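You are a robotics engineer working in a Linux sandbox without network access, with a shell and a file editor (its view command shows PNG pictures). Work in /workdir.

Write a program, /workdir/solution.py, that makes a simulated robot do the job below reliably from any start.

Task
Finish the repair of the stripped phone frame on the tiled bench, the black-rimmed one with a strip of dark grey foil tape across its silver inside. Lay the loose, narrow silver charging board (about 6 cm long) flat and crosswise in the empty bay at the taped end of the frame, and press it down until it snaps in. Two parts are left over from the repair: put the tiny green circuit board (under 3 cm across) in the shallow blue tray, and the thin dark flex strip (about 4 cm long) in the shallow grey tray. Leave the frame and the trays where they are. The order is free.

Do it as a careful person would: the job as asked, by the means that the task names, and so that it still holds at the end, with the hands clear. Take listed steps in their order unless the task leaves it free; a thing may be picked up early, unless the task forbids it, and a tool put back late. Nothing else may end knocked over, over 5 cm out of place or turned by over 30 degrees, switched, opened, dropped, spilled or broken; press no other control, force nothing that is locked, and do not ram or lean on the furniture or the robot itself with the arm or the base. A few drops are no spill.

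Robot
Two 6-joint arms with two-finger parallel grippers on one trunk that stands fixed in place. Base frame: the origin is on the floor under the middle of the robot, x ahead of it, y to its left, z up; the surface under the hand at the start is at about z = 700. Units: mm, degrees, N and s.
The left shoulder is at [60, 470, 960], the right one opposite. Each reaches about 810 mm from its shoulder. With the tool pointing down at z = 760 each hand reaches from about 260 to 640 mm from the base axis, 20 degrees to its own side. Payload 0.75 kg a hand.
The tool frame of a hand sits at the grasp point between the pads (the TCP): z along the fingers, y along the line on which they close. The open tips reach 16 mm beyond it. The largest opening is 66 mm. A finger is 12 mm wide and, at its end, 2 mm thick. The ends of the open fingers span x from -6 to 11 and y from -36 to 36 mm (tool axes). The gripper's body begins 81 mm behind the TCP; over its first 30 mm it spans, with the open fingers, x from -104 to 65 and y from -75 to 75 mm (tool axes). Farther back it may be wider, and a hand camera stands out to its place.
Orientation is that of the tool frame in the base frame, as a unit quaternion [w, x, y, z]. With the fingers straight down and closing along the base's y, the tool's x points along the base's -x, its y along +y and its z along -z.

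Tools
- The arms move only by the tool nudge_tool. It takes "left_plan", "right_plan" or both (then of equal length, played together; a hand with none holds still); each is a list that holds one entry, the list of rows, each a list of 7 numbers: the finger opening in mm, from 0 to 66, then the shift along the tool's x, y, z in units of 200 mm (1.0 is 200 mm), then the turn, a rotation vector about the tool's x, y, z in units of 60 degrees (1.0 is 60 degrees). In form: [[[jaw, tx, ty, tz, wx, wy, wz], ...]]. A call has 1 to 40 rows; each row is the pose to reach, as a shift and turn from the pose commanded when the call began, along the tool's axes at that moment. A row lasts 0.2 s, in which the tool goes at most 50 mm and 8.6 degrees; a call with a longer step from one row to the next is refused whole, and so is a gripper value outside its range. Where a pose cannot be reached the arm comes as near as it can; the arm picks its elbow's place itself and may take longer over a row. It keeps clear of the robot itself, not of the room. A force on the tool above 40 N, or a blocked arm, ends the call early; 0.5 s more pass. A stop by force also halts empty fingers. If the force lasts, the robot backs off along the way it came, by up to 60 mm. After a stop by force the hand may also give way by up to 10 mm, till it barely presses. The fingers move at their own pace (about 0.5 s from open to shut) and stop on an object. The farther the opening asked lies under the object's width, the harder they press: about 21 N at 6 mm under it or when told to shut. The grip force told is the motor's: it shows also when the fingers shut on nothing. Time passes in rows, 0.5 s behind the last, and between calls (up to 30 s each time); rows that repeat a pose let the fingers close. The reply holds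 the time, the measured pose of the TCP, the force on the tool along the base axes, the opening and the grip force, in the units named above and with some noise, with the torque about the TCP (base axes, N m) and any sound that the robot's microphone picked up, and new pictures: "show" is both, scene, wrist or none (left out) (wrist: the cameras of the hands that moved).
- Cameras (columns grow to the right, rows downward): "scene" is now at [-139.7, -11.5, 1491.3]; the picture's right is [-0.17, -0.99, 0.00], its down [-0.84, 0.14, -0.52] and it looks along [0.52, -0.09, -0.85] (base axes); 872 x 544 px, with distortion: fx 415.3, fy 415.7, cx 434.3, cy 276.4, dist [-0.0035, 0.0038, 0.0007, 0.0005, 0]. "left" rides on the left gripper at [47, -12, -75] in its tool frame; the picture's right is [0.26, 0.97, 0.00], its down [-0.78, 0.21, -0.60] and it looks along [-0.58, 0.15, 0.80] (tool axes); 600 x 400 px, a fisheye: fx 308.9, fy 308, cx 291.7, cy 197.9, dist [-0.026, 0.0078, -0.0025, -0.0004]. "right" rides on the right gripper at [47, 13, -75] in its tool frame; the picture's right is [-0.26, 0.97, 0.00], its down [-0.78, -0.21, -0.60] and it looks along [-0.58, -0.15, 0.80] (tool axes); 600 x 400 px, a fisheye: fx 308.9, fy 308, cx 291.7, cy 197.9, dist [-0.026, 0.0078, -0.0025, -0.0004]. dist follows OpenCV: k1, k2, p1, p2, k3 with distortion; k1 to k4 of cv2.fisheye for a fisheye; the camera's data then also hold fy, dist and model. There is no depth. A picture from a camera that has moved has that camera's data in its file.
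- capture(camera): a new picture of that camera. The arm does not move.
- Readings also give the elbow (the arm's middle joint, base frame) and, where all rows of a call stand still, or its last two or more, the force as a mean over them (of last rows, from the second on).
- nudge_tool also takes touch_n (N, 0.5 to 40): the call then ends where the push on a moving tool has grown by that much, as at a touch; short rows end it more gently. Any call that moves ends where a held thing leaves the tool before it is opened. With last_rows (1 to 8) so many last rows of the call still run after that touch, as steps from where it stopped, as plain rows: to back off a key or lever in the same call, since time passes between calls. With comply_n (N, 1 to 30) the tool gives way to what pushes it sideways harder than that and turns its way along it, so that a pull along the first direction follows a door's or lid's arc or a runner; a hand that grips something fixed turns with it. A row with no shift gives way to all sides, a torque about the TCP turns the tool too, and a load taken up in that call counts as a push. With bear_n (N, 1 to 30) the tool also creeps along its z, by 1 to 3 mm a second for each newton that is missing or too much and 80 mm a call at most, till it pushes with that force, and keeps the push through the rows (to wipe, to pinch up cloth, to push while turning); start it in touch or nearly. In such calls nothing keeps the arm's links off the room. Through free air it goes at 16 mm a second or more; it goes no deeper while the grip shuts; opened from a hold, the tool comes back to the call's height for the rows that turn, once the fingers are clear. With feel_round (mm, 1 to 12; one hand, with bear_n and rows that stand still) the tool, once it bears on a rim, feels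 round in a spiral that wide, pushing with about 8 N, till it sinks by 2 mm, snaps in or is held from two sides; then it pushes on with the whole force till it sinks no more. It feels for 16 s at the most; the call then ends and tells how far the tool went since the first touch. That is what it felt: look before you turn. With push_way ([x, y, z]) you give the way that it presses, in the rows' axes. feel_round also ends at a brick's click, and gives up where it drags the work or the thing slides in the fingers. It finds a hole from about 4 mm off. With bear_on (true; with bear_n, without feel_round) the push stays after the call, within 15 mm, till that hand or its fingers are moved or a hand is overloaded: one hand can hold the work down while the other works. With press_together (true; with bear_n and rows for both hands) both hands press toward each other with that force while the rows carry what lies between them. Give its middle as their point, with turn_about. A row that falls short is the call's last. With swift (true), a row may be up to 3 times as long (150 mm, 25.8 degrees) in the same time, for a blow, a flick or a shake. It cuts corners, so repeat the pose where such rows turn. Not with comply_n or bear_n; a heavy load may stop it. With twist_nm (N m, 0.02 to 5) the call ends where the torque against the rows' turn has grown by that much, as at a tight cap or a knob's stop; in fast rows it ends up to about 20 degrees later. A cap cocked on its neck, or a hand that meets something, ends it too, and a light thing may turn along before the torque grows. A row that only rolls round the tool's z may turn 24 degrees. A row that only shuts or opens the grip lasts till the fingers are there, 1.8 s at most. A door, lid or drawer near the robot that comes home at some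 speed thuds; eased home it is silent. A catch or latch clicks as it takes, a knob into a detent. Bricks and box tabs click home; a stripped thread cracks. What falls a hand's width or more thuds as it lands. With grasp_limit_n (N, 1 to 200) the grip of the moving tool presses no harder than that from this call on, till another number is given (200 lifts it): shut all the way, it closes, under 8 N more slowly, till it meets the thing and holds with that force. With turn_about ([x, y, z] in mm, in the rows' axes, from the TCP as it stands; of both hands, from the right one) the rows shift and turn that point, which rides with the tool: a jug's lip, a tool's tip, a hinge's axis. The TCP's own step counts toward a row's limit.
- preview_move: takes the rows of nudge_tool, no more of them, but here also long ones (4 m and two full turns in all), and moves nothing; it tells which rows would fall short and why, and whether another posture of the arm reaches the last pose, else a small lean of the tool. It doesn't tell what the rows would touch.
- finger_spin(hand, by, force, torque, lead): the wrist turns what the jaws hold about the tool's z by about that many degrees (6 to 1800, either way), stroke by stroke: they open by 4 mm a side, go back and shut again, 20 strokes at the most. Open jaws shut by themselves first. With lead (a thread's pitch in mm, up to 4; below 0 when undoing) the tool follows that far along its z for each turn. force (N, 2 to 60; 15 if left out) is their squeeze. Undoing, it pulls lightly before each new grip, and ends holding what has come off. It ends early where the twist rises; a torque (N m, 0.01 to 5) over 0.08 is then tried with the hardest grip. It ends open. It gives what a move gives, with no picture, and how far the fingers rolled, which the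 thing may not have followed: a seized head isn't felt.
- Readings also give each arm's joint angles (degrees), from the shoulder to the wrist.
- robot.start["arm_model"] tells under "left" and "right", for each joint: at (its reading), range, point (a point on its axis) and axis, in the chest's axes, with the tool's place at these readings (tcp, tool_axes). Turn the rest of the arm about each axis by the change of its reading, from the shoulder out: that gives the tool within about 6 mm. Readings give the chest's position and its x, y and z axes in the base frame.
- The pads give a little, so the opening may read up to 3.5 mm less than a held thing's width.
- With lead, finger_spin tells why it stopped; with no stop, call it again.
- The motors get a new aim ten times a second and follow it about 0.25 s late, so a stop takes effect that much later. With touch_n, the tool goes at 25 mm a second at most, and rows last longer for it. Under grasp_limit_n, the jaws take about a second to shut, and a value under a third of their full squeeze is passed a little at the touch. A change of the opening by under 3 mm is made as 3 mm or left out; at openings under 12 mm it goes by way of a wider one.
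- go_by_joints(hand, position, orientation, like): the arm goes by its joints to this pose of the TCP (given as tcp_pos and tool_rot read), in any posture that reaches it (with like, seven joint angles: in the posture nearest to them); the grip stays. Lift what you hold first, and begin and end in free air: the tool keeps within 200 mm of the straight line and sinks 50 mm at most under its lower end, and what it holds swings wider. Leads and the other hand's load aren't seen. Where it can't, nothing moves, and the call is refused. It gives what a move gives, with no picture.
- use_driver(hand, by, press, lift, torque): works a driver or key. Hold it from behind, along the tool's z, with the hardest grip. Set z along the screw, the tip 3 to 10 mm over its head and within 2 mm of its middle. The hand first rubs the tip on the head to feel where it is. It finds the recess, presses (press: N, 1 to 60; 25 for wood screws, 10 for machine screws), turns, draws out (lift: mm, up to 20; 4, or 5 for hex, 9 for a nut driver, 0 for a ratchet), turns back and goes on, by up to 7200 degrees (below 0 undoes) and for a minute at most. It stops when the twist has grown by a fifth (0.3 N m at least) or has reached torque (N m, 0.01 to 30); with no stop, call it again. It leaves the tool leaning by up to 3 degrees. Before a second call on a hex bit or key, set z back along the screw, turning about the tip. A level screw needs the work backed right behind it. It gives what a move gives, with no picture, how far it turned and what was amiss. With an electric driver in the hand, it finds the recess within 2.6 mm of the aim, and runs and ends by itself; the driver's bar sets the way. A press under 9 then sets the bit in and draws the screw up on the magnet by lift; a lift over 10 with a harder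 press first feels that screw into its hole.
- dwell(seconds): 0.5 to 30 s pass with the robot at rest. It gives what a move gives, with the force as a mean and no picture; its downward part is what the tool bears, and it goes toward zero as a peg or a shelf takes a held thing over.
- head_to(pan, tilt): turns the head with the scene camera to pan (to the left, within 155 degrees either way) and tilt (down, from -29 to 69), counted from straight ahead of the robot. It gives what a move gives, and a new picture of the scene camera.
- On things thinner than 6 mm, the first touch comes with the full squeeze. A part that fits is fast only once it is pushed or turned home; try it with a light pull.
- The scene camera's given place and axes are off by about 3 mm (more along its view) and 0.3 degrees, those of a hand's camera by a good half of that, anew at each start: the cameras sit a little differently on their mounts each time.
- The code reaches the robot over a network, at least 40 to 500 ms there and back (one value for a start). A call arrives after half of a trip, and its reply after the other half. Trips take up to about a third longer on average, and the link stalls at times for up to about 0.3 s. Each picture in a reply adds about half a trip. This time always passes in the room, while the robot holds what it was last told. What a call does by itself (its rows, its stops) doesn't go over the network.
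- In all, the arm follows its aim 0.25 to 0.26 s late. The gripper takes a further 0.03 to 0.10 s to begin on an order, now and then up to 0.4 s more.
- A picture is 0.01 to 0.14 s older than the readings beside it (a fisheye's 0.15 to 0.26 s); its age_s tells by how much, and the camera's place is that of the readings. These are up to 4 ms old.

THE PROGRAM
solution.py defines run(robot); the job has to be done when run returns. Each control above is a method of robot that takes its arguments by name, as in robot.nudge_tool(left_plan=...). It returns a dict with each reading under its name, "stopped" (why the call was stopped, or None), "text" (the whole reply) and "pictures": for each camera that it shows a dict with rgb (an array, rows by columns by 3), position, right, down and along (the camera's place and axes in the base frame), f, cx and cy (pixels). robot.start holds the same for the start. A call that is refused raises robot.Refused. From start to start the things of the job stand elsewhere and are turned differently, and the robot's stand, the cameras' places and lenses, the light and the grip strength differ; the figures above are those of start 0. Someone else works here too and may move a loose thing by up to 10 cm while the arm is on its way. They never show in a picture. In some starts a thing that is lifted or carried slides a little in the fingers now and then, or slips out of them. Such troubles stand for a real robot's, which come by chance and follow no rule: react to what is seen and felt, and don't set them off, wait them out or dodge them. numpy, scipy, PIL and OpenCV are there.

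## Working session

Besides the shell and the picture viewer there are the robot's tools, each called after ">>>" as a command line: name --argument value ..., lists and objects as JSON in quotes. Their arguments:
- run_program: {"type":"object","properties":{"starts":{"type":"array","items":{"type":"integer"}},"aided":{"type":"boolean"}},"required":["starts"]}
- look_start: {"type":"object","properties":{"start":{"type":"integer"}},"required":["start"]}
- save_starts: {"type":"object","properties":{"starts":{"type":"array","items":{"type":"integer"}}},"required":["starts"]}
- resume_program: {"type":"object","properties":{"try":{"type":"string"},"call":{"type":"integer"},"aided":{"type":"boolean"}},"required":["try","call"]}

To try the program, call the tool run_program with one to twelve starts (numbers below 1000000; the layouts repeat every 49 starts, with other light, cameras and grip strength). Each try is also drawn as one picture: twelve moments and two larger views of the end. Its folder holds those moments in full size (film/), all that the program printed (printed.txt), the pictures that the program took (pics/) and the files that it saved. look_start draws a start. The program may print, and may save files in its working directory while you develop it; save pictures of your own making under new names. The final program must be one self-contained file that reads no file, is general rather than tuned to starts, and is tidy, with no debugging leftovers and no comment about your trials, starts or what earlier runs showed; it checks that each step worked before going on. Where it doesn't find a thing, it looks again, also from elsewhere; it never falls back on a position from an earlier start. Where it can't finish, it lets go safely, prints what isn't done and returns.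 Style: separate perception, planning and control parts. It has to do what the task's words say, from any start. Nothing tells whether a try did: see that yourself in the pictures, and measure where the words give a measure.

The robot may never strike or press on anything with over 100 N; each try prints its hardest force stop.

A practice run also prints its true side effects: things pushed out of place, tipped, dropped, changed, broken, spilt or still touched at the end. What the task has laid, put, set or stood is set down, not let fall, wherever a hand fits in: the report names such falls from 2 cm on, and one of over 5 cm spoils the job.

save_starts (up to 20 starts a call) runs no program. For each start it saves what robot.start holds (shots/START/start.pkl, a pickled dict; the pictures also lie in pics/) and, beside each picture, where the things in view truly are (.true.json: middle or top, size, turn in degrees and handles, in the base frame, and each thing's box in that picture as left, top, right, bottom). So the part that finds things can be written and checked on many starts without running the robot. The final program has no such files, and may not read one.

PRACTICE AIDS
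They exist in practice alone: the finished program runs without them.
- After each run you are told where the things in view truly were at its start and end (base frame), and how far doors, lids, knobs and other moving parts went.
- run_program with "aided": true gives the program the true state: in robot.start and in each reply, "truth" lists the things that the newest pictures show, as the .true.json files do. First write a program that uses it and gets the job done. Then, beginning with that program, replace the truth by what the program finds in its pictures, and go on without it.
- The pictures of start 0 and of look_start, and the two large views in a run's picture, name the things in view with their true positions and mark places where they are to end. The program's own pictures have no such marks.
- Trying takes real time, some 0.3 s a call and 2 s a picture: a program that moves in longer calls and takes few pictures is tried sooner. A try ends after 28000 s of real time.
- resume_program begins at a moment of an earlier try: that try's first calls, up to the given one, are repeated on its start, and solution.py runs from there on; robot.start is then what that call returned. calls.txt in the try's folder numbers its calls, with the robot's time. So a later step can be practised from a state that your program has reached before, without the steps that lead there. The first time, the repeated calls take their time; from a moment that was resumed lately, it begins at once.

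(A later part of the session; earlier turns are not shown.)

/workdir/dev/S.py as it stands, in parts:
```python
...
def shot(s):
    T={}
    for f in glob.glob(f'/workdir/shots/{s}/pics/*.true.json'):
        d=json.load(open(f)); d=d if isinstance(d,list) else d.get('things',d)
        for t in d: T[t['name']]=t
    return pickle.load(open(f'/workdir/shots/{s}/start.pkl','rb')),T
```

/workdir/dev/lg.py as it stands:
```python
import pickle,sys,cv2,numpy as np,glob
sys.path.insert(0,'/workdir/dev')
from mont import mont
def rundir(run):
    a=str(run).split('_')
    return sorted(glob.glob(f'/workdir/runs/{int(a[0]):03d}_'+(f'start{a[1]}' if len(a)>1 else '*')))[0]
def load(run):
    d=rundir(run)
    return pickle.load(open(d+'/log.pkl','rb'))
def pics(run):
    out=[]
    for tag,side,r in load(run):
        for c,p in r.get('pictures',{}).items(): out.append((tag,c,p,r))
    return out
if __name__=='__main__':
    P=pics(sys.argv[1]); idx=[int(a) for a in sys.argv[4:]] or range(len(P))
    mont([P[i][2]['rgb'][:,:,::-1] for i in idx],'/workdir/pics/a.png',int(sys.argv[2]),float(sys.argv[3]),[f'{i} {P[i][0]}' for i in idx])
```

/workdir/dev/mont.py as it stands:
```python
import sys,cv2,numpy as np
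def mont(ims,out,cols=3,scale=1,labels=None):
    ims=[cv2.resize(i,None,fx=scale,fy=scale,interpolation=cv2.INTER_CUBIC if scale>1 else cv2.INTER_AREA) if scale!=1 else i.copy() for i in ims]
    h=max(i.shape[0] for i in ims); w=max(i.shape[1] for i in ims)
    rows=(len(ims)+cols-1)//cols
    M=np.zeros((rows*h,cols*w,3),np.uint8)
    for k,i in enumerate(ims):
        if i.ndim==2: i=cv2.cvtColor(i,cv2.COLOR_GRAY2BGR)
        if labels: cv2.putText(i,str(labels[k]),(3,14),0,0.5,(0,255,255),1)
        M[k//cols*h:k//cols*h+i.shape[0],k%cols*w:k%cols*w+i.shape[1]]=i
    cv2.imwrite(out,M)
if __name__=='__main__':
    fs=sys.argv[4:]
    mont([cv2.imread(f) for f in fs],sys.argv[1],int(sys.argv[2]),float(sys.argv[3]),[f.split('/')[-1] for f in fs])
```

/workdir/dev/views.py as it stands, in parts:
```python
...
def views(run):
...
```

```bash
cd /workdir && cat src/c_percept.py
```

```text
# ------------------------------------------------------------------ perception

NOISE = 0.03   # contrast that the bare bench shows


class Picture:
    """One camera picture with its lens model and the camera's pose as the robot tells it."""

    def __init__(self, data):
        self.rgb = np.asarray(data["rgb"])
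        self.grey = cv2.GaussianBlur(self.rgb.astype(np.float32).mean(2), (0, 0), 0.7)
        self.eye = np.array(data["position"], float)
        axes = np.array([data["right"], data["down"], data["along"]], float).T
        self.axes = Rotation.from_matrix(axes).as_matrix()
        self.focal = np.array([data["f"], data.get("fy", data["f"])])
        self.centre = np.array([data["cx"], data["cy"]])
        self.dist = np.array(data["dist"], float)
        self.fisheye = data["model"] == "fisheye"
        self.hidden = np.zeros(self.grey.shape, np.uint8)
        if self.fisheye:
            rows, cols = np.indices(self.grey.shape)
            self.hidden[np.hypot(cols - self.centre[0], rows - self.centre[1]) > 0.985 * self.focal[0]] = 1

    def lens(self, points):
        """Pixels of points given in the camera's own frame."""
        x, y, z, k = points[..., 0], points[..., 1], points[..., 2], self.dist
        if self.fisheye:
            radius = np.maximum(np.hypot(x, y), 1e-9)
            angle = np.arctan2(radius, z)
            gain = angle * np.polyval([*k[3::-1], 1.0], angle ** 2) / radius
            u, v = x * gain, y * gain
        else:
            x, y = x / np.maximum(z, 1.0), y / np.maximum(z, 1.0)
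            square = x * x + y * y
            gain = np.polyval([k[4], k[1], k[0], 1.0], square)
            u = x * gain + 2 * k[2] * x * y + k[3] * (square + 2 * x * x)
            v = y * gain + 2 * k[3] * x * y + k[2] * (square + 2 * y * y)
        return np.stack([u, v], -1) * self.focal + self.centre

    def pixels(self, points):
        return self.lens((np.asarray(points, float) - self.eye) @ self.axes)

    def shows(self, pixels):
        return map_coordinates(self.hidden, pixels.T[::-1], order=0, cval=1) == 0

    def hide(self, corners):
        """Mask a convex body whose corners are given in the camera's own frame."""
        parts = np.linspace(0, 1, 8)[:, None, None, None]
        wires = (corners[:, None] * parts + corners[None] * (1 - parts)).reshape(-1, 3)
        hull = cv2.convexHull(np.clip(self.lens(wires), -3000, 3000).round().astype(np.int32))
        cv2.fillConvexPoly(self.hidden, hull, 1)
        cv2.polylines(self.hidden, [hull], True, 1, 5)

    def top_view(self, middle, half, step, z):
        """The level plane at height z seen from above: colours, what is visible, and the grid's offsets."""
        offsets = np.arange(-int(half / step), int(half / step) + 1) * step
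        xs, ys = np.meshgrid(middle[0] + offsets, middle[1] + offsets)
        at = self.pixels(np.dstack([xs, ys, np.full_like(xs, z)])).astype(np.float32)
        spread = np.linalg.norm(at[len(at) // 2, len(at) // 2] - at[len(at) // 2, len(at) // 2 + 1])
        colours = cv2.remap(cv2.GaussianBlur(self.rgb, (0, 0), 0.35 * spread), at, None, cv2.INTER_LINEAR)
        hidden = cv2.remap(self.hidden, at, None, cv2.INTER_NEAREST, borderValue=1)
        return colours, cv2.dilate(hidden, np.ones((3, 3), np.uint8)) == 0, offsets

    def colours(self, points):
        """Colours at those of the points that are visible."""
        at = self.pixels(points)
        at = at[self.shows(at)].round().astype(int)
        return self.rgb[at[:, 1], at[:, 0]].astype(float)


def find_steps(picture, pixels, normals, reach):
    """Along each normal, the offset and the height of the strongest step from dark to bright."""
    offsets = np.arange(-reach - 1, reach + 1.01, 0.5)
    at = pixels[:, None] + offsets[None, :, None] * normals[:, None]
    profile = map_coordinates(picture.grey, [at[..., 1], at[..., 0]], order=1, mode="nearest")
    slope, offsets = profile[:, 2:] - profile[:, :-2], offsets[1:-1]
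    best = np.argmax((slope * np.exp(-0.35 * (offsets / reach) ** 2))[:, 1:-1], 1) + 1
    before, peak, after = (slope[np.arange(len(best)), best + k] for k in (-1, 0, 1))
    shift = 0.5 * (before - after) / np.minimum(before - 2 * peak + after, -1e-6)
    return offsets[best] + 0.5 * np.clip(shift, -1, 1), np.where((peak >= before) & (peak >= after), peak, 0.0)


@dataclass
class Fit:
    values: np.ndarray
    covariance: np.ndarray
    seen: float      # share of the shape's edge points that the picture shows
    matched: float   # share of those that lie on an edge of the picture


def fit_edges(picture, shape, pose, values, covariance, reaches):
    """Adjust values, with a Gaussian prior, until the shape's edges lie on those of the picture.

    pose(values) gives the shape's rotation and origin in the camera's frame.
    """
    prior, values, stiffness = values.copy(), values.copy(), np.linalg.inv(covariance)

    def project(trial, points):
        rot, origin = pose(trial)
        return picture.lens(points @ rot.T + origin)

    for reach in reaches:
        rot, origin = pose(values)
        points, ways = shape.edges(-rot.T @ origin)
        pixels = project(values, points)
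        along = project(values, points + 0.1 * ways) - pixels
        normals = along[:, ::-1] * [-1, 1] / np.linalg.norm(along, axis=1, keepdims=True)
        offsets, heights = find_steps(picture, pixels, normals, reach)
        seen = picture.shows(pixels)
        used = seen & (heights > 2.5)
        found = pixels + offsets[:, None] * normals
        slopes = np.array([((project(values + 1e-3 * unit, points) - pixels) * normals).sum(1) / 1e-3
                           for unit in np.eye(len(values))]).T
        scale = max(0.35, reach / 4)
        for _ in range(5):
            misses = ((project(values, points) - found) * normals).sum(1)
            weights = used / (1 + (misses / scale) ** 2) / (2 * scale) ** 2
            information = slopes.T @ (slopes * weights[:, None]) + stiffness
            values -= np.linalg.solve(information, slopes.T @ (weights * misses) + stiffness @ (values - prior))
    matched = (used & (np.abs(misses) < 0.7)).sum() / max(seen.sum(), 1)
    return Fit(values, np.linalg.inv(information), seen.mean(), matched)


def contrasts(colours, visible, reach):
    """Brightness and two hues of each cell against its surroundings, which takes out shade and glare."""
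    mix = np.array([[1 / 3, 1 / 3, 1 / 3], [1.2, 0.0, -1.2], [-1.0, 2.0, -1.0]], np.float32)
    weight = visible.astype(np.float32)[..., None]
    values = cv2.GaussianBlur(np.log(colours + 0.08) @ mix.T, (0, 0), 0.6) * weight
    around = cv2.GaussianBlur(values, (0, 0), reach) / (cv2.GaussianBlur(weight, (0, 0), reach)[..., None] + 1e-3)
    return (values - around) * weight


def candidates(picture, shape, middle, radius, step, z=BENCH_Z, yaws=None, count=4):
    """The places within radius of middle that look most like the shape, as (likeness, place), best first."""
    reach = max(0.12 * shape.radius / step, 2.0)
    half = int(shape.radius / step + 1.5 * reach) + 1
    if yaws is None:
        yaws = np.linspace(0, shape.period, int(np.radians(shape.period) * shape.radius / (2 * step)) + 6, endpoint=False)
    colours, visible, offsets = picture.top_view(middle, radius + (half + 1) * step, step, z + shape.height / 2)
    field = contrasts(colours.astype(np.float32) / 130, visible, reach)
    energy, scores = (field ** 2).sum(2) + NOISE ** 2, []
    for yaw in yaws:
        drawing, cover = shape.drawing(yaw, step, half)
        zone = (cv2.GaussianBlur(cover, (0, 0), reach) > 0.06).astype(np.float32)
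        pattern = contrasts(drawing, np.ones(cover.shape, bool), reach) * zone[..., None]
        scores.append(cv2.matchTemplate(field, pattern / np.linalg.norm(pattern), cv2.TM_CCORR)
                      / np.sqrt(cv2.matchTemplate(energy, zone, cv2.TM_CCORR)))
    scores, found = np.array(scores), []
    near = max(2, int(0.4 * shape.radius / step))
    for _ in range(count):
        k, row, col = np.unravel_index(scores.argmax(), scores.shape)
        place = Place(shape, middle[0] + offsets[col + half], middle[1] + offsets[row + half], yaws[k], z)
        found.append((float(scores[k, row, col]), place))
        alike = np.abs(wrap(yaws - yaws[k], shape.period)) < 100
        scores[alike, max(0, row - near):row + near + 1, max(0, col - near):col + near + 1] = 0
    return found


class HandEye:
    """A hand camera, and the running estimate of how far the hand truly lies from its readings.

    The error is a shift of the fingertips and a turn about them. Every thing that is seen lying
    on the level bench tells the tilt and the height of the hand, and so improves it.
    """

    def __init__(self, side, start):
        picture = Picture(start["pictures"][side])
        tcp, rot = tool_reading(start, side)
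        self.side = side
        self.mount_eye, self.mount_axes = rot.T @ (picture.eye - tcp), rot.T @ picture.axes
        self.error = np.zeros(6)
        self.covariance = np.diag(np.square([1.0, 1.0, 5.0, 3.0, 3.0, 3.0]))
        self.last_tip = tcp

    def calibrate(self, replies):
        """Find the camera's true place on the hand from the fingertips in these replies' pictures."""
        eye, covariance, matched = self.mount_eye, np.eye(3) * 16.0, 0.0
        for reply in replies:
            fit = fit_edges(Picture(reply["pictures"][self.side]), Fingers(reply[self.side + "_finger_gap"]),
                            lambda values: (self.mount_axes.T, -self.mount_axes.T @ values),
                            eye, covariance, (14, 9, 5, 3, 2, 2) if matched == 0 else (2, 2))
            if fit.matched > 0.7:
                eye, covariance, matched = fit.values, fit.covariance, max(matched, fit.matched)
        self.mount_eye = eye
        return matched > 0

    def true_pose(self, tip, rot, error=None):
        error = self.error if error is None else error
        return tip + error[:3], turn(error[3:]) @ rot

    def read_pose(self, tip, rot):
        return tip - self.error[:3], turn(self.error[3:]).T @ rot

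    def picture(self, reply):
        """The hand's picture in a reply, with the fingers masked."""
        picture = Picture(reply["pictures"][self.side])
        picture.read_rot = picture.axes @ self.mount_axes.T
        picture.read_tip = np.array(reply[self.side + "_tcp_pos"]) + picture.read_rot @ TIP
        for body in Fingers(reply[self.side + "_finger_gap"]).solids():
            picture.hide((body - self.mount_eye) @ self.mount_axes)
        way = np.linalg.norm(picture.read_tip - self.last_tip) / 100
        self.last_tip = picture.read_tip
        self.covariance = self.covariance + np.diag(
            np.square([0.05, 0.05, 0.5, 0.08, 0.08, 0.1]) + way * np.square([0.1, 0.1, 1.5, 0.3, 0.3, 0.3]))
        self.aim(picture)
        return picture

    def camera_pose(self, picture, error):
        tip, rot = self.true_pose(picture.read_tip, picture.read_rot, error)
        return tip + rot @ (self.mount_eye - TIP), rot @ self.mount_axes

    def aim(self, picture):
        picture.eye, picture.axes = self.camera_pose(picture, self.error)

    def fit(self, picture, guess, reaches, slack=(8.0, 8.0, 6.0)):
        """Fit the hand's error and the place of a level thing together; nothing is kept yet."""
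        def pose(values):
            eye, axes = self.camera_pose(picture, values[:6])
            return axes.T @ yawed(values[8]), axes.T @ ([values[6], values[7], guess.z] - eye)

        covariance = np.diag(np.square([0.0] * 6 + list(slack)))
        covariance[:6, :6] = self.covariance
        fit = fit_edges(picture, guess.shape, pose, np.r_[self.error, guess.x, guess.y, guess.yaw], covariance, reaches)
        return Place(guess.shape, *fit.values[6:], guess.z), fit

    def keep(self, picture, fit):
        self.error, self.covariance = fit.values[:6], fit.covariance[:6, :6]
        self.aim(picture)


def tool_reading(reply, side):
    w, x, y, z = reply[side + "_tool_rot"]
    return np.array(reply[side + "_tcp_pos"], float), Rotation.from_quat([x, y, z, w]).as_matrix()
```

```bash
cd /workdir && cat src/d_kin.py src/f_control.py dev/dbg.py dev/S.py
```

```text
# ------------------------------------------------------------------ planning

class Chain:
    """Kinematics of one arm, from its six moving joints to the fingertips."""

    MOVING = [0, 1, 3, 4, 5, 6]

    def __init__(self, side, start):
        model = start["arm_model"][side]
        chest, frame = np.array(start["chest position"]), np.array(start["chest axes"]).T
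        self.home = np.array(model["at"])[self.MOVING]
        self.limits = np.array(model["range"])[self.MOVING]
        self.points = np.array(model["point"])[self.MOVING] @ frame.T + chest
        axes = np.array(model["axis"])[self.MOVING] @ frame.T
        self.axes = axes / np.linalg.norm(axes, axis=1, keepdims=True)
        self.rot = Rotation.from_matrix(frame @ np.array(model["tool_axes"]).T).as_matrix()
        self.tip = frame @ model["tcp"] + chest + self.rot @ TIP
        self.shoulder = self.points[1]

    def links(self, joints):
        """Each joint's axis and a point on it, the fingertips' place and the tool's rotation."""
        rot, shift, axes, points = np.eye(3), np.zeros(3), [], []
        for axis, point, angle in zip(self.axes, self.points, joints - self.home):
            axes.append(rot @ axis)
            points.append(rot @ point + shift)
            step = turn(axis * angle)
            shift, rot = shift + rot @ (point - step @ point), rot @ step
        return np.array(axes), np.array(points), rot @ self.tip + shift, rot @ self.rot

    def forward(self, joints):
        """The fingertips' place, the tool's rotation, and their slopes per degree of each joint."""
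        axes, points, tip, rot = self.links(joints)
        return tip, rot, np.vstack([np.radians(np.cross(axes, tip - points)).T, axes.T])

    def softness(self, joints):
        """How far each joint sags from its aim under the arm's weight, and how far it lags by friction."""
        axes, points, tip, _ = self.links(joints)
        wrist, hand = (np.cross(end - points, -UP / 1000) for end in (points[4], tip))
        wrist, hand = (axes * wrist).sum(1), (axes * hand).sum(1)
        sag = wrist * [0, 1.33, 1.25, 0, 0, 0] + hand * [0, 1.8, 0, 2.5, 0.9, 0]
        return sag, np.abs(wrist) * [0, 1.46, 0.47, 0, 0, 0] + [0.12, 0.45, 0.28, 0.10, 0.11, 0.15]

    def inverse(self, tip, rot, seed):
        """The joint angles next to seed that reach the pose, or None."""
        joints = np.array(seed, float)
        for _ in range(40):
            at, facing, slopes = self.forward(joints)
            miss = np.r_[tip - at, turn_vector(rot @ facing.T)]
            if np.abs(miss).max() < 2e-3:
                return joints
            step = np.linalg.solve(slopes.T @ slopes + 1e-3 * np.eye(6), slopes.T @ miss)
            joints += step * min(1.0, 15 / np.abs(step).max())
        return None

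    def posture(self, tip, rot):
        """The elbow-up joint angles for a pose with the fingers roughly down, or None."""
        at, facing, _ = self.forward(self.home)
        bearing = [np.degrees(np.arctan2(*(point - self.shoulder)[1::-1])) for point in (at, tip)]
        seed = np.array([self.home[0] + self.axes[0, 2] * wrap(bearing[1] - bearing[0]), 40, 90, 0, 50, 0])
        facing = self.forward(seed)[1]
        seed[5] = np.sign(self.axes[5] @ self.rot[:, 2]) * np.degrees(
            np.arctan2(rot[:, 0] @ facing[:, 1], rot[:, 0] @ facing[:, 0]))
        joints = self.inverse(tip, rot, seed)
        if joints is not None:
            joints[5] = wrap(joints[5])
        return joints


# ------------------------------------------------------------------ control

class Trouble(Exception):
    """A step did not work out."""


class Arm:
    """One arm, moved so that it ends where it is meant to in spite of its soft, sticky joints.

    Each joint only follows once its aim leads by LAG. A move adds that lead in the direction of
    travel and takes it away again at the end, so that the arm rests without creeping.
    """

    GIVE = np.array([0.28, 0.38, 0.24, 1.0, 0.5, 1.5])      # degrees per N m

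    def __init__(self, robot, side):
        self.robot, self.side = robot, side
        self.chain, self.eye = Chain(side, robot.start), HandEye(side, robot.start)
        self.read(robot.start)
        self.aim = self.joints.copy()
        self.jaw = 66.0

    def read(self, reply):
        self.reply = reply
        tcp, self.read_rot = tool_reading(reply, self.side)
        self.read_tip = tcp + self.read_rot @ TIP
        told = np.array(reply[self.side + "_joint angles"])[Chain.MOVING]
        exact = self.chain.inverse(self.read_tip, self.read_rot, told)
        self.joints = told if exact is None else exact
        self.gap = reply[self.side + "_finger_gap"]
        self.force = np.array(reply.get(self.side + "_mean force") or reply[self.side + "_force"], float)

    @property
    def tip(self):
        return self.eye.true_pose(self.read_tip, self.read_rot)[0]

    @property
    def rot(self):
        return self.eye.true_pose(self.read_tip, self.read_rot)[1]

    def engage(self):
        """Command the pose that the arm stands in, so that the aims from here on are known exactly."""
        self.aim = self.joints.copy()
        tip, rot, _ = self.chain.forward(self.aim)
        x, y, z, w = Rotation.from_matrix(rot).as_quat().tolist()
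        self.read(self.robot.go_by_joints(hand=self.side, position=(tip - rot @ TIP).tolist(), orientation=[w, x, y, z],
                                          like=list(self.reply[self.side + "_joint angles"])))

    def play(self, aims, show=False, **options):
        """Send one row for each set of joint aims; tell whether all of them were played."""
        while aims:
            tip, rot, _ = self.chain.forward(self.aim)
            rows = []
            for aim in aims[:40]:
                to_tip, to_rot, _ = self.chain.forward(aim)
                shift, spin = rot.T @ (to_tip - to_rot @ TIP - tip + rot @ TIP), turn_vector(rot.T @ to_rot)
                if np.linalg.norm(spin) > 160:
                    break
                rows.append([float(self.jaw), *(shift / 200).tolist(), *(spin / 60).tolist()])
            self.aim, aims = aims[len(rows) - 1], aims[len(rows):]
            if show and not aims:
                options["show"] = "wrist"
            self.read(self.robot.nudge_tool(**{self.side + "_plan": [rows]}, **options))
            if self.reply["stopped"]:
                self.aim = self.joints.copy()
                return False
        return True

    def route(self, tip, rot, pace):
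        """Joint angles along the straight way from here to a pose, the present ones first."""
        tip, rot = self.eye.read_pose(tip, rot)
        goal = self.chain.posture(tip, rot)
        if goal is None:
            raise Trouble("a pose is out of the arm's reach")
        count = int(max(np.linalg.norm(tip - self.read_tip) / pace, np.abs(goal - self.joints)[3:].max() / 5.0,
                        np.linalg.norm(turn_vector(rot @ self.read_rot.T)) / 5.0)) + 1
        way = [self.joints]
        for part in np.arange(1, count + 1) / count:
            blend = self.joints + part * (goal - self.joints)
            joints = self.chain.inverse(self.read_tip + part * (tip - self.read_tip), self.chain.forward(blend)[1], blend)
            way.append(blend if joints is None else joints)
        return np.array(way)

    def leads(self, way):
        """The aims that take the joints along a way, the lead first."""
        steps = np.diff(way, axis=0)
        sense = np.clip(steps * len(steps) / 0.06, -1, 1)
        aims = []
        for joints, share in zip(way, [0.8 * sense[0], *sense]):
            sag, lag = self.chain.softness(joints)
            aims.append(joints - sag + share * lag)
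        return aims

    def resting(self, joints):
        return joints - self.chain.softness(joints)[0]

    def move(self, tip, rot, pace=16.0, show=False):
        """Go straight to a pose, pace mm in each row, and rest there."""
        way = self.route(tip, rot, pace)
        aims = self.leads(way)
        done = self.play(aims + [aims[-1]] * 3 + [self.resting(way[-1])], show)
        trace("move", self.side, "step", way[-1] - way[0], "miss", self.joints - way[-1], self.tip - tip)
        return done

    def settle(self, tip, rot, within=0.6, height=0.8, tries=10):
        """Edge to a nearby pose till the fingertips are within so many mm of it, sideways and in height."""
        weights = np.array([1.0, 1.0, 1.0, 0.8, 0.8, 0.8])
        share, last = np.full(6, 0.75), np.zeros(6)
        for attempt in range(tries + 1):
            miss = np.r_[tip - self.tip, turn_vector(rot @ self.rot.T)]
            close = np.hypot(*miss[:2]) < within and abs(miss[2]) < height and np.abs(miss[3:]).max() < within + 0.2
            if close or attempt == tries:
                trace("settled", self.side, attempt, miss)
                return close
            slopes = self.chain.forward(self.joints)[2] * weights[:, None]
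            step = np.linalg.solve(slopes.T @ slopes + 0.3 * np.eye(6), slopes.T @ (miss * weights))
            stuck = np.abs(step) > 0.6 * np.abs(last)
            share, last = np.where(step * last > 0, np.minimum(share + 0.1 * stuck, 1.2), 0.75), step
            sag, lag = self.chain.softness(self.joints + step)
            rest = self.joints + step - sag
            if not self.play([rest + share * lag * np.clip(step / 0.06, -1, 1)] * 6 + [rest]):
                return False

    def press(self, tip, rot, force, pace=2.0, **options):
        """Go down to a pose that touches something, and bear on it with about so many N."""
        way = self.route(tip, rot, pace)
        torques = np.degrees(self.chain.forward(way[-1])[2][:3].T @ (-force * UP)) / 1000
        aims = self.leads(way)
        count = int(force / 2.5) + 1
        aims += [aims[-1] + self.GIVE * torques * k / count for k in range(1, count + 1)]
        return self.play(aims + [aims[-1]] * 3, **options)

    def grip(self, jaw, **options):
        self.jaw = jaw
        return self.play([self.aim] * 6, **options)

    def look(self):
        self.play([self.aim], show=True)
        return self.eye.picture(self.reply)


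import pickle as _pk
np.set_printoptions(precision=2, suppress=True, linewidth=200)
LOG=[]
def trace(*a):
    a=[round(float(x),2) if isinstance(x,(float,np.floating)) else (f'{x.shape.name}({x.x:.1f},{x.y:.1f},{x.yaw:.1f})' if isinstance(x,Place) else x) for x in a]
    print(f'[{len(LOG)}]',*a,file=open('say.txt','a'))
def truth(r,name):
    for t in r.get('truth',[]):
        if t['name']==name: return t
class Spy:
    def __init__(s,robot): s._r=robot; s.start=robot.start; s.Refused=robot.Refused; LOG.append(('start',None,robot.start))
    def __getattr__(s,n):
        f=getattr(s._r,n)
        def g(**kw):
            r=f(**kw); LOG.append((n,kw,r))
            if r.get('stopped'): trace('STOPPED',r['stopped'])
            extra=[l for l in r.get('text','').split('\n') if 'sound' in l or 'click' in l or 'heard' in l]
            if extra: trace('SOUND',extra)
            return r
        return g
def dump(): _pk.dump(LOG,open('log.pkl','wb'))
# offline access to the sources
import sys,glob,pickle
sys.path.insert(0,'/workdir/dev')
import types
_m=types.ModuleType('sol'); sys.modules['sol']=_m
_src=''.join(open(f).read() for f in sorted(glob.glob('/workdir/src/[a-z]_*.py')))
exec(compile(_src,'/workdir/dev/_all.py','exec'),_m.__dict__); open('/workdir/dev/_all.py','w').write(_src)
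_m.trace=lambda *a:None
from sol import *
from lg import load,rundir,pics
from mont import mont
np.set_printoptions(precision=2,suppress=True,linewidth=220)
def truth(r,name):
    for t in r.get('truth',[]):
        if t['name']==name: return t
def draw(pic,place,col=(0,0,255),im=None,s=1):
    if im is None: im=cv2.resize(pic.rgb[:,:,::-1],None,fx=s,fy=s,interpolation=cv2.INTER_CUBIC)
    pts,_=place.shape.edges(place.local(pic.eye))
    px=pic.pixels(pts@yawed(place.yaw).T+place.origin)
    for p,ok in zip(px,pic.shows(px)):
        cv2.circle(im,tuple((((p+0.5)*s-0.5)*16).astype(int)),12,col if ok else (128,128,128),-1,cv2.LINE_AA,4)
    return im
import json
TN={'black flex strip':STRIP,'small circuit board':GREEN,'charging board':BOARD,'stripped phone frame':FRAME,'blue board tray':BLUE_TRAY,'grey scrap tray':GREY_TRAY}
YOFF={'black flex strip':-22,'small circuit board':-6,'charging board':90}
def shot(s):
    T={}
    for f in glob.glob(f'/workdir/shots/{s}/pics/*.true.json'):
        d=json.load(open(f)); d=d if isinstance(d,list) else d.get('things',d)
        for t in d: T[t['name']]=t
    return pickle.load(open(f'/workdir/shots/{s}/start.pkl','rb')),T
```

```bash
cd /workdir && cat dev/e1.py dev/e2.py dev/e3.py dev/t.py dev/lg.py dev/mont.py tab.py; ls runs runs/*/ | head -60; python3 - <<'E'
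import sys; sys.path.insert(0,'dev')
from S import *
st,T=shot(0)
for k,v in T.items(): print(k,v)
print([k for k in st.keys()])
E
```

```text
def see(A,shape,c,rad,yaws,step,reaches=(4,3,2,1.5),pic=None):
    pic=pic or A.look(); best=None
    for g in candidates(pic,shape,c,rad,yaws,step):
        pl,fit=A.eye.fit(pic,g,reaches)
        if best is None or fit.matched*fit.seen>best[1].matched*best[1].seen: best=(pl,fit)
    if best is None: trace('none',shape.name); return None
    pl,fit=best
    if fit.matched>0.5: A.eye.keep(pic,fit)
    trace('see',pl,fit.seen,fit.matched,A.eye.error,np.sqrt(np.diag(A.eye.covariance))[2:],'tip',A.tip)
    return pl
def run(robot):
    robot=Spy(robot)
    try: main(robot)
    finally: dump()
def main(robot):
    st=robot.start
    for side,name,shape,tray,tshape,gp,gy,width in (('right','black flex strip',STRIP,'grey scrap tray',GREY_TRAY,(0,0),0,6),('left','small circuit board',GREEN,'blue board tray',BLUE_TRAY,(0,-1.5),90,28)):
        A=Arm(robot,side)
        t=truth(st,tray); c=np.array(truth(st,name)['centre'])
        A.move(np.array([c[0],c[1],800.]),hand_rotation(0),show=True); r1=A.reply
        A.grip(30,show=True); trace('calib',A.eye.calibrate([r1,A.reply]),A.eye.mount_eye)
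        A.grip(66)
        A.move(np.array([t['centre'][0]-70,t['centre'][1],830.]),hand_rotation(0))
        see(A,tshape,t['centre'],25,t['yaw']+np.arange(-8,9,2.),2.0,(7,5,4,3,2,1.5))
        A.move(np.array([c[0],c[1],780.]),hand_rotation(0))
        pic=A.look()
        see(A,tshape,t['centre'],25,t['yaw']+np.arange(-8,9,2.),2.0,(7,5,4,3,2,1.5),pic)
        pl=see(A,shape,c,110,np.arange(0,360,8.),1.0,pic=pic)
        A.jaw=width+14
        for h in (40,15,15,5):
            yaw=wrap(pl.yaw+gy,180)
            A.settle(pl.point(*gp,h),hand_rotation(yaw),0.5 if h<20 else 2)
            pl=see(A,shape,pl.origin,110 if h>5 else 10,np.arange(0,360,8.),1.0)
        A.press(pl.point(*gp,0),hand_rotation(yaw),4)
        trace('pressed',A.tip-pl.point(*gp,0),A.force)
        pl=see(A,shape,pl.origin,5,pl.yaw+np.arange(-8,9,4.),0.7)
        A.grip(0,grasp_limit_n=8,show=True); trace('shut',A.gap,A.reply[side+'_finger_force'],A.tip-pl.point(*gp,0),A.force)
        A.move(A.tip+25*UP,A.rot,pace=3,show=True); trace('lifted',A.gap,truth(A.reply,name))
        A.move(A.tip+50*UP,A.rot,pace=8,show=True); trace('lifted',A.gap,truth(A.reply,name))
def run(robot):
    robot=Spy(robot)
    try: main(robot)
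    finally: dump()
def main(robot):
    st=robot.start
    for side,names in (('right',['black flex strip','stripped phone frame']),('left',['small circuit board','charging board'])):
        A=Arm(robot,side); q0=A.joints.copy(); A.engage(); trace('engaged',A.joints-q0,A.reply['text'][:80]); home=A.tip.copy()
        c=np.array(truth(st,names[0])['centre'])
        A.move(np.array([c[0],c[1],800.]),hand_rotation(0),show=True)
        A.grip(30,show=True); A.grip(66)
        for name in names:
            t=truth(st,name)
            for yaw,lean in ((0,0),(45,0),(90,0),(90,15),(45,-12),(0,18),(-45,0),(-90,0),(-90,15),(0,-12)):
                t=truth(A.reply,name) or t
                c=np.array(t['centre'])
                if 'frame' in name: c=c+heading(t['yaw'])*-50
                p=np.array([c[0],c[1],735.])+heading(yaw)*(8 if 'frame' not in name else 20)
                try: A.move(p,hand_rotation(yaw,lean))
                except Trouble: continue
                A.look(); trace('VIEW',name,yaw,lean)
            A.move(A.tip+40*UP,hand_rotation(0))
        if side=='right':
            p=np.array([380,-250,760.])
            A.move(p,hand_rotation(0))
            for k in range(4): A.play([A.aim]); trace('still',A.tip-p,A.joints)
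            for d in ([0,1,0],[1,0,0],[0,0,-1]):
                for k in range(8):
                    A.read(robot.nudge_tool(right_plan=[[[66,*(hand_rotation(0).T@d*1.0/200).tolist(),0,0,0]]*3]))
                    trace('step',d,A.tip-p,A.joints,A.reply['right_joint angles'])
            A.engage()
        A.move(home,hand_rotation(0))
def run(robot):
    robot=Spy(robot)
    try: main(robot)
    finally: dump()
def fine(A,tip,rot,share,rows,grow,relax=True):
    boost=np.full(6,share); last=np.zeros(6); out=[]
    for k in range(7):
        miss=np.r_[tip-A.tip,turn_vector(rot@A.rot.T)]
        out.append(miss)
        J=A.chain.forward(A.joints)[2]; W=np.array([1,1,1,.8,.8,.8])
        dq=np.linalg.solve((J*W[:,None]).T@(J*W[:,None])+0.3*np.eye(6),(J*W[:,None]).T@(miss*W))
        boost=np.where((dq*last>0)&(np.abs(dq)>0.6*np.abs(last)),boost+grow,np.where(dq*last>0,boost,share)); last=dq
        q=A.joints+dq; sag,lag=A.chain.softness(q)
        A.play([q-sag+lag*boost*np.clip(dq/0.06,-1,1)]*rows+[q-sag]*relax)
    out.append(np.r_[tip-A.tip,turn_vector(rot@A.rot.T)])
    return np.array(out)
def main(robot):
    A=Arm(robot,'right'); A.engage(); rng=np.random.default_rng(0)
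    for p,yaw in (([400,-100,780.],0),([330,-230,760.],50)):
        p=np.array(p); A.move(p,hand_rotation(yaw))
        for v in ((0.85,10,0.0),(0.8,4,0.1),(0.65,20,0.0),(0.7,10,0.08)):
            E=np.array([fine(A,p+rng.uniform(-1.5,1.5,3),hand_rotation(yaw),*v) for _ in range(4)])
            trace('VAR',v,'xy',np.sqrt((E[...,:2]**2).sum(-1).mean(0)),'z',np.sqrt((E[...,2]**2).mean(0)),'rot',np.sqrt((E[:,3:,3:]**2).mean((0,1))))
from ba import *
import time
for name in ('small circuit board','black flex strip','charging board','stripped phone frame'):
  sh=TN[name]
  for run in ('9_15','9_4'):
    R=[]
    for v in views(run):
        if v['name']!=name: continue
        E=copy.deepcopy(v['eye']); pic=E.picture(v['r']); t=v['t']; t0=time.time()
        C=candidates(pic,sh,t['centre'],40,1.0 if sh is not FRAME else 2.0,count=3); F=[E.fit(pic,g,(6,4,3,2,1.5,1.5)) for sc,g in C]
        pl,fit=F[0]; R.append([v['yaw'],v['lean'],C[0][0],C[1][0],fit.seen,fit.matched,F[1][1].matched,*fit.values[2:5],pl.x-t['centre'][0],pl.y-t['centre'][1],wrap(pl.yaw-t['yaw']),*np.sqrt(np.diag(fit.covariance))[2:5]])
    if R: print(name,run,round(time.time()-t0,2)); print(np.array(R))
import pickle,sys,cv2,numpy as np,glob
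sys.path.insert(0,'/workdir/dev')
from mont import mont
def rundir(run):
    a=str(run).split('_')
    return sorted(glob.glob(f'/workdir/runs/{int(a[0]):03d}_'+(f'start{a[1]}' if len(a)>1 else '*')))[0]
def load(run):
    d=rundir(run)
    return pickle.load(open(d+'/log.pkl','rb'))
def pics(run):
    out=[]
    for tag,side,r in load(run):
        for c,p in r.get('pictures',{}).items(): out.append((tag,c,p,r))
    return out
if __name__=='__main__':
    P=pics(sys.argv[1]); idx=[int(a) for a in sys.argv[4:]] or range(len(P))
    mont([P[i][2]['rgb'][:,:,::-1] for i in idx],'/workdir/pics/a.png',int(sys.argv[2]),float(sys.argv[3]),[f'{i} {P[i][0]}' for i in idx])
import sys,cv2,numpy as np
def mont(ims,out,cols=3,scale=1,labels=None):
    ims=[cv2.resize(i,None,fx=scale,fy=scale,interpolation=cv2.INTER_CUBIC if scale>1 else cv2.INTER_AREA) if scale!=1 else i.copy() for i in ims]
    h=max(i.shape[0] for i in ims); w=max(i.shape[1] for i in ims)
    rows=(len(ims)+cols-1)//cols
    M=np.zeros((rows*h,cols*w,3),np.uint8)
    for k,i in enumerate(ims):
        if i.ndim==2: i=cv2.cvtColor(i,cv2.COLOR_GRAY2BGR)
        if labels: cv2.putText(i,str(labels[k]),(3,14),0,0.5,(0,255,255),1)
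        M[k//cols*h:k//cols*h+i.shape[0],k%cols*w:k%cols*w+i.shape[1]]=i
    cv2.imwrite(out,M)
if __name__=='__main__':
    fs=sys.argv[4:]
    mont([cv2.imread(f) for f in fs],sys.argv[1],int(sys.argv[2]),float(sys.argv[3]),[f.split('/')[-1] for f in fs])
import json,sys,pickle,glob,os
for s in sorted(int(x) for x in os.listdir('shots')):
    d={}
    for c in ['scene','left','right']:
        for t in json.load(open(f'shots/{s}/pics/000_{c}.true.json'))['things']:
            d.setdefault(t['name'],t)
    st=pickle.load(open(f'shots/{s}/start.pkl','rb'))
    print('start',s,st['left_tcp_pos'],st['right_tcp_pos'],st['head pan, tilt'],st['chest position'], st['pictures']['scene']['position'])
    for n,t in d.items():
        if n in('board tray','scrap tray','foil tape tail'):continue
        print('   ',n,t.get('centre'),t.get('size'),t.get('yaw'),t.get('tilt'),t.get('foot_top_z'))
runs:
002_start0
003_start0
004_start17
005_start15
005_start7
006_start3
007_start15
008_start15
009_start15
009_start4
010_start15
011_start15

runs/002_start0/:
calls.txt
film
film.png
log.pkl
pics
printed.txt
solution.py

runs/003_start0/:
calls.txt
film
film.png
log.pkl
pics
printed.txt
solution.py

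runs/004_start17/:
calls.txt
film
film.png
log.pkl
pics
printed.txt
solution.py

runs/005_start15/:
calls.txt
film
film.png
log.pkl
pics
printed.txt
solution.py

runs/005_start7/:
calls.txt
film
film.png
log.pkl
pics
printed.txt
solution.py

runs/006_start3/:
stripped phone frame {'name': 'stripped phone frame', 'centre': [500.0, 3.0, 703.0], 'size': [150.0, 72.0, 6.0], 'yaw': -2.0, 'tilt': 0, 'foot_top_z': [700.0, 705.0], 'box': [104, 46, 177, 124]}
small circuit board {'name': 'small circuit board', 'centre': [363.0, 246.0, 701.0], 'size': [28.0, 24.0, 1.0], 'yaw': -124.0, 'tilt': 0, 'foot_top_z': [700.0, 701.0], 'box': [349, 5, 374, 34]}
board tray {'name': 'board tray', 'top': [494.0, 214.0, 702.0], 'size': [176.0, 116.0], 'yaw': -76.0}
black flex strip {'name': 'black flex strip', 'centre': [433.0, -221.0, 701.0], 'size': [41.0, 20.0, 1.0], 'yaw': 90.0, 'tilt': 0, 'foot_top_z': [700.0, 701.0], 'box': [-8, 63, 19, 91]}
scrap tray {'name': 'scrap tray', 'top': [589.0, -258.0, 702.0], 'size': [176.0, 116.0], 'yaw': 62.0}
charging board {'name': 'charging board', 'centre': [470.0, 80.0, 702.0], 'size': [16.0, 62.0, 4.0], 'yaw': -90.0, 'tilt': 0, 'foot_top_z': [700.0, 704.0], 'box': [193, 66, 213, 119]}
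blue board tray {'name': 'blue board tray', 'centre': [494.0, 214.0, 712.0], 'size': [190.0, 130.0, 24.0], 'yaw': -76.0, 'tilt': 0, 'foot_top_z': [700.0, 724.0], 'box': [223, 65, 403, 186]}
foil tape tail {'name': 'foil tape tail', 'centre': [462.0, 8.0, 702.0], 'moves': 'turns', 'axis': [1.0, -0.04, 0.0], 'pivot': [462.0, 1.0, 702.0], 'now': -0.2, 'shut_open': [0.0, 100.0], 'box': [135, 77, 153, 97]}
foil tape strip {'name': 'foil tape strip', 'centre': [461.0, -11.0, 702.0], 'size': [18.0, 24.0, 0.0], 'yaw': -2.0, 'tilt': 0, 'foot_top_z': [702.0, 702.0], 'box': [117, 76, 140, 97]}
grey scrap tray {'name': 'grey scrap tray', 'centre': [589.0, -258.0, 712.0], 'size': [190.0, 130.0, 24.0], 'yaw': 62.0, 'tilt': 0, 'foot_top_z': [700.0, 724.0], 'box': [-33, 104, 29, 157]}
empty red can {'name': 'empty red can', 'centre': [666.0, 404.0, 768.0], 'size': [54.0, 54.0, 136.0], 'yaw': -132.0, 'tilt': 0, 'foot_top_z': [700.0, 836.0]}
['stopped', 'text', 'time', 'left_tcp_pos', 'left_tool_rot', 'left_force', 'left_moment', 'left_finger_gap', 'left_finger_force', 'left_joint angles', 'left_elbow', 'right_tcp_pos', 'right_tool_rot', 'right_force', 'right_moment', 'right_finger_gap', 'right_finger_force', 'right_joint angles', 'right_elbow', 'chest position', 'chest axes', 'head pan, tilt', 'pictures', 'arm_model']
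```

View /workdir/start0/pics/000_scene.png

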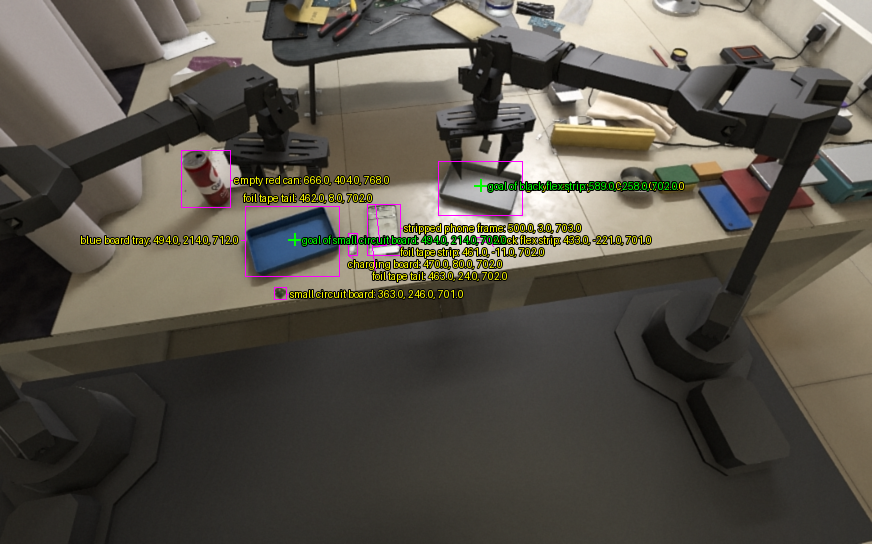

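```bash
cd /workdir && cat dev/views.py dev/ba.py && ls -la pics | head -40
```

```text
from S import *
import re
def views(run):
    L=load(run); st=L[0][2]; E={}; out=[]
    for side in ('left','right'):
        E[side]=HandEye(side,st); rs=[r for n,k,r in L[1:] if side in r.get('pictures',{}) and k and side+'_plan' in k][:2]
        if rs: E[side].calibrate(rs)
    for l in open(rundir(run)+'/say.txt'):
        m=re.match(r'\[(\d+)\] VIEW (.*) (\S+) (\S+)',l)
        if m:
            n,k,r=L[int(m[1])-1]; side='left' if 'left_plan' in k else 'right'
            out.append(dict(name=m[2],side=side,eye=E[side],r=r,yaw=float(m[3]),lean=float(m[4]),t=truth(r,m[2]),run=run))
    return out
if __name__=='__main__':
    V=views('9_15'); ims=[]
    for v in V:
        if v['name'] in('stripped phone frame','charging board') and (v['yaw'],v['lean']) in ((0,0),(90,0),(-90,0)): ims.append(v['r']['pictures'][v['side']]['rgb'][:260,100:500,::-1])
    mont(ims,'pics/a.png',3,1.6)
from views import *
from scipy.optimize import least_squares
import copy,sol
NAMES={'black flex strip':'STRIP','small circuit board':'GREEN','charging board':'BOARD','stripped phone frame':'FRAME'}
def prep(runs,name,shape):
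    V=[]
    for run in runs:
        for v in views(run):
            if v['name']!=name or v['t'] is None: continue
            E=copy.deepcopy(v['eye']); pic=E.picture(v['r']); t=v['t']; best=None
            yaws=np.arange(0,360,6.) if shape is not FRAME else t['yaw']+np.arange(-8,9,2.)
            for g in candidates(pic,shape,t['centre'],25,yaws,1.0 if shape is not FRAME else 1.5):
                pl,fit=E.fit(pic,g,(9,6,4,3,2,1.5))
                if best is None or fit.matched>best[1].matched: best=(pl,fit)
            if best is None or best[1].matched<0.6 or best[1].seen<0.4: print('skip',run,v['yaw'],v['lean'],best and (best[1].matched,best[1].seen)); continue
            pl,fit=best; v.update(pic=pic,E=E,pl=pl,err=fit.values[:6].copy(),m=fit.matched,key=(run,round(t['centre'][0]/4),round(t['centre'][1]/4)))
            V.append(v)
    return V
def ba(V,edges,spacing,hidx,h0,iters=4):
    # edges: list of (a,b,footidx,topidx)
    keys=sorted({v['key'] for v in V}); ne=len(edges); nh=len(h0)
    S=[]
    for k,(a,b,fi,ti) in enumerate(edges):
        a,b=np.array(a,float),np.array(b,float); L=np.linalg.norm(b-a); w=(b-a)/L; m=min(1.0,0.25*L)/L
        for s in np.linspace(m,1-m,max(3,int(L/spacing))): S.append([*(a+s*(b-a)),*w,k,s,fi,ti])
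    S=np.array(S); K=S[:,4].astype(int); N=S[:,[3,2]]*[1,-1]
    obj={k:np.median([[v['pl'].x,v['pl'].y,v['pl'].yaw] for v in V if v['key']==k],0) for k in keys}
    x=np.r_[np.zeros(2*ne),h0,np.concatenate([np.r_[obj[k],np.zeros(6)] for k in keys]),np.zeros(6*len(V))]
    o1=2*ne+nh; o2=o1+9*len(keys)
    for i,v in enumerate(V):   # start from each view's own fit, moved onto the common place
        o=obj[v['key']]; pl=v['pl']; R=yawed(o[2]-pl.yaw); tip,rot=v['E'].true_pose(v['pic'].read_tip,v['pic'].read_rot,v['err'])
        tip=R@(tip-pl.origin)+[o[0],o[1],700]; x[o2+6*i:o2+6*i+6]=np.r_[tip-v['pic'].read_tip,turn_vector(R@rot@v['pic'].read_rot.T)]
    def proj(x,i,d=0):
        v=V[i]; o=x[o1+9*keys.index(v['key']):][:3]; eye,axes=v['E'].camera_pose(v['pic'],x[o2+6*i:o2+6*i+6])
        R=yawed(o[2]); org=np.array([o[0],o[1],700.]); le=(eye-org)@R
        off=x[2*K]*(1-S[:,5])+x[2*K+1]*S[:,5]; P=S[:,:2]+N*off[:,None]+d*S[:,2:4]; H=x[2*ne:o1]
        out=((le[:2]-P)*N).sum(1)>0; z=np.where(out,H[S[:,6].astype(int)],H[S[:,7].astype(int)])
        return v['pic'].lens((np.c_[P,z]@R.T+org-eye)@axes)
    for it in range(iters):
        obs=[]
        for i,v in enumerate(V):
            px=proj(x,i); al=proj(x,i,0.1)-px; n=al[:,::-1]*[-1,1]/np.linalg.norm(al,axis=1,keepdims=True)
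            off,hh=find_steps(v['pic'],px,n,3 if it<2 else 1.5); obs.append((px+off[:,None]*n,n,(v['pic'].shows(px)&(hh>4))*1.0))
        def res(x):
            r=[]
            for i,(f,n,w) in enumerate(obs):
                e=((proj(x,i)-f)*n).sum(1)/0.3; r.append(w*np.sign(e)*np.sqrt(np.log1p(e*e))*0.6)
            for i,v in enumerate(V): r.append((x[o2+6*i:o2+6*i+6]-x[o1+9*keys.index(v['key'])+3:][:6])/[1.2,1.2,1.5,.5,.5,.7])
            for j,k in enumerate(keys): r.append(x[o1+9*j+3:][:6]/[1,1,6,4,4,1])
            r+= [x[:2*ne]/2.0,(x[2*ne:o1]-h0)/np.array(hidx)]
            return np.concatenate(r)
        from scipy.sparse import lil_matrix
        n=len(S); m=len(res(x)); sp=lil_matrix((m,len(x))); sp[:,:o2]=1
        for i in range(len(V)): sp[i*n:(i+1)*n,o2+6*i:o2+6*i+6]=1; sp[len(V)*n+6*i:len(V)*n+6*i+6,o2+6*i:o2+6*i+6]=1
        from scipy.optimize._numdiff import approx_derivative
        for _ in range(6):
            r=res(x); J=approx_derivative(res,x,method='2-point',abs_step=1e-4,sparsity=sp).toarray(); x=x-np.linalg.solve(J.T@J+1e-3*np.eye(len(x)),J.T@r)*0.8
    R=np.array([np.where(w>0,((proj(x,i)-f)*n).sum(1),np.nan) for i,(f,n,w) in enumerate(obs)])
    new=[]
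    for k,(a,b,fi,ti) in enumerate(edges):
        a,b=np.array(a,float),np.array(b,float); w=(b-a)/np.linalg.norm(b-a); nn=w[::-1]*[1,-1]
        new.append((a+nn*x[2*k],b+nn*x[2*k+1])); print(k,*new[-1],'used',np.isfinite(R[:,K==k]).mean().round(2),'mad',np.nanmedian(abs(R[:,K==k])).round(2))
    print('heights',x[2*ne:o1])
    for j,k in enumerate(keys): print(k,x[o1+9*j:][:9],[ (v['t']['centre'],v['t']['yaw']) for v in V if v['key']==k][0])
    for i,v in enumerate(V):
        v['err']=x[o2+6*i:o2+6*i+6]; o=x[o1+9*keys.index(v['key']):][:3]; v['pl']=Place(v['pl'].shape,*o); v['pic'].eye,v['pic'].axes=v['E'].camera_pose(v['pic'],v['err'])
    return new
def corners(new):
    out=[]
    for (a,b),(c,d) in zip(new[-1:]+new[:-1],new):
        t=np.linalg.solve(np.c_[b-a,c-d],c-a); out.append(tuple(np.round(a+t[0]*(b-a),2).tolist()))
    return out
def mean_view(V,x0,x1,y0,y1,z,step,each=False):
    xs,ys=np.meshgrid(np.arange(x0,x1,step),np.arange(y1,y0,-step)); acc=0;wt=0; ims=[]
    for v in V:
        P=np.dstack([xs,ys,np.full_like(xs,z)])@yawed(v['pl'].yaw).T+v['pl'].origin; at=v['pic'].pixels(P).astype(np.float32)
        c=cv2.remap(v['pic'].rgb,at,None,cv2.INTER_CUBIC).astype(float); w=(cv2.remap(v['pic'].hidden,at,None,cv2.INTER_NEAREST,borderValue=1)==0)[...,None]*1.0
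        acc=acc+c*w; wt=wt+w; ims.append(np.ascontiguousarray((c*w).astype(np.uint8)[:,:,::-1]))
    return ims if each else np.ascontiguousarray((acc/np.maximum(wt,1e-6)).astype(np.uint8)[:,:,::-1])
def gridded(im,x0,y1,step,every=5):
    im=im.copy()
    for x in np.arange(np.ceil(x0/every)*every,x0+im.shape[1]*step,every):
        c=int(round((x-x0)/step)); cv2.line(im,(c,0),(c,10),(0,255,255)); cv2.putText(im,f'{x:.0f}',(c+2,22),0,0.4,(0,255,255))
    for y in np.arange(np.floor(y1/every)*every,y1-im.shape[0]*step,-every):
        r=int(round((y1-y)/step)); cv2.line(im,(0,r),(10,r),(0,255,255)); cv2.putText(im,f'{y:.0f}',(12,r+4),0,0.4,(0,255,255))
    return im
total 6956
drwxr-xr-x 2 agent agent    4096 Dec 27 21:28 .
drwxr-xr-x 8 agent agent    4096 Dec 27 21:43 ..
-rw-r--r-- 1 agent agent  397535 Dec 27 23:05 a.png
-rw-r--r-- 1 agent agent 1561547 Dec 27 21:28 b.png
-rw-r--r-- 1 agent agent 2622263 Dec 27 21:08 m0.png
-rw-r--r-- 1 agent agent 2520298 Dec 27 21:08 m1.png
```

```bash
cd /workdir && python3 - <<'E'
import sys; sys.path.insert(0,'dev')
from S import *
from views import views
V=[v for v in views('9_15')]
ims=[];lab=[]
for v in V:
    if v['name'] in('stripped phone frame','charging board') and (v['yaw'],v['lean']) in ((0,0),(90,0),(0,18)):
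        ims.append(np.asarray(v['r']['pictures'][v['eye'].side]['rgb'])[:,:,::-1].copy()); lab.append(f"{v['name']} {v['yaw']} {v['lean']}")
mont(ims,'pics/a.png',3,1,lab)
E
```

```text
(no output)
```

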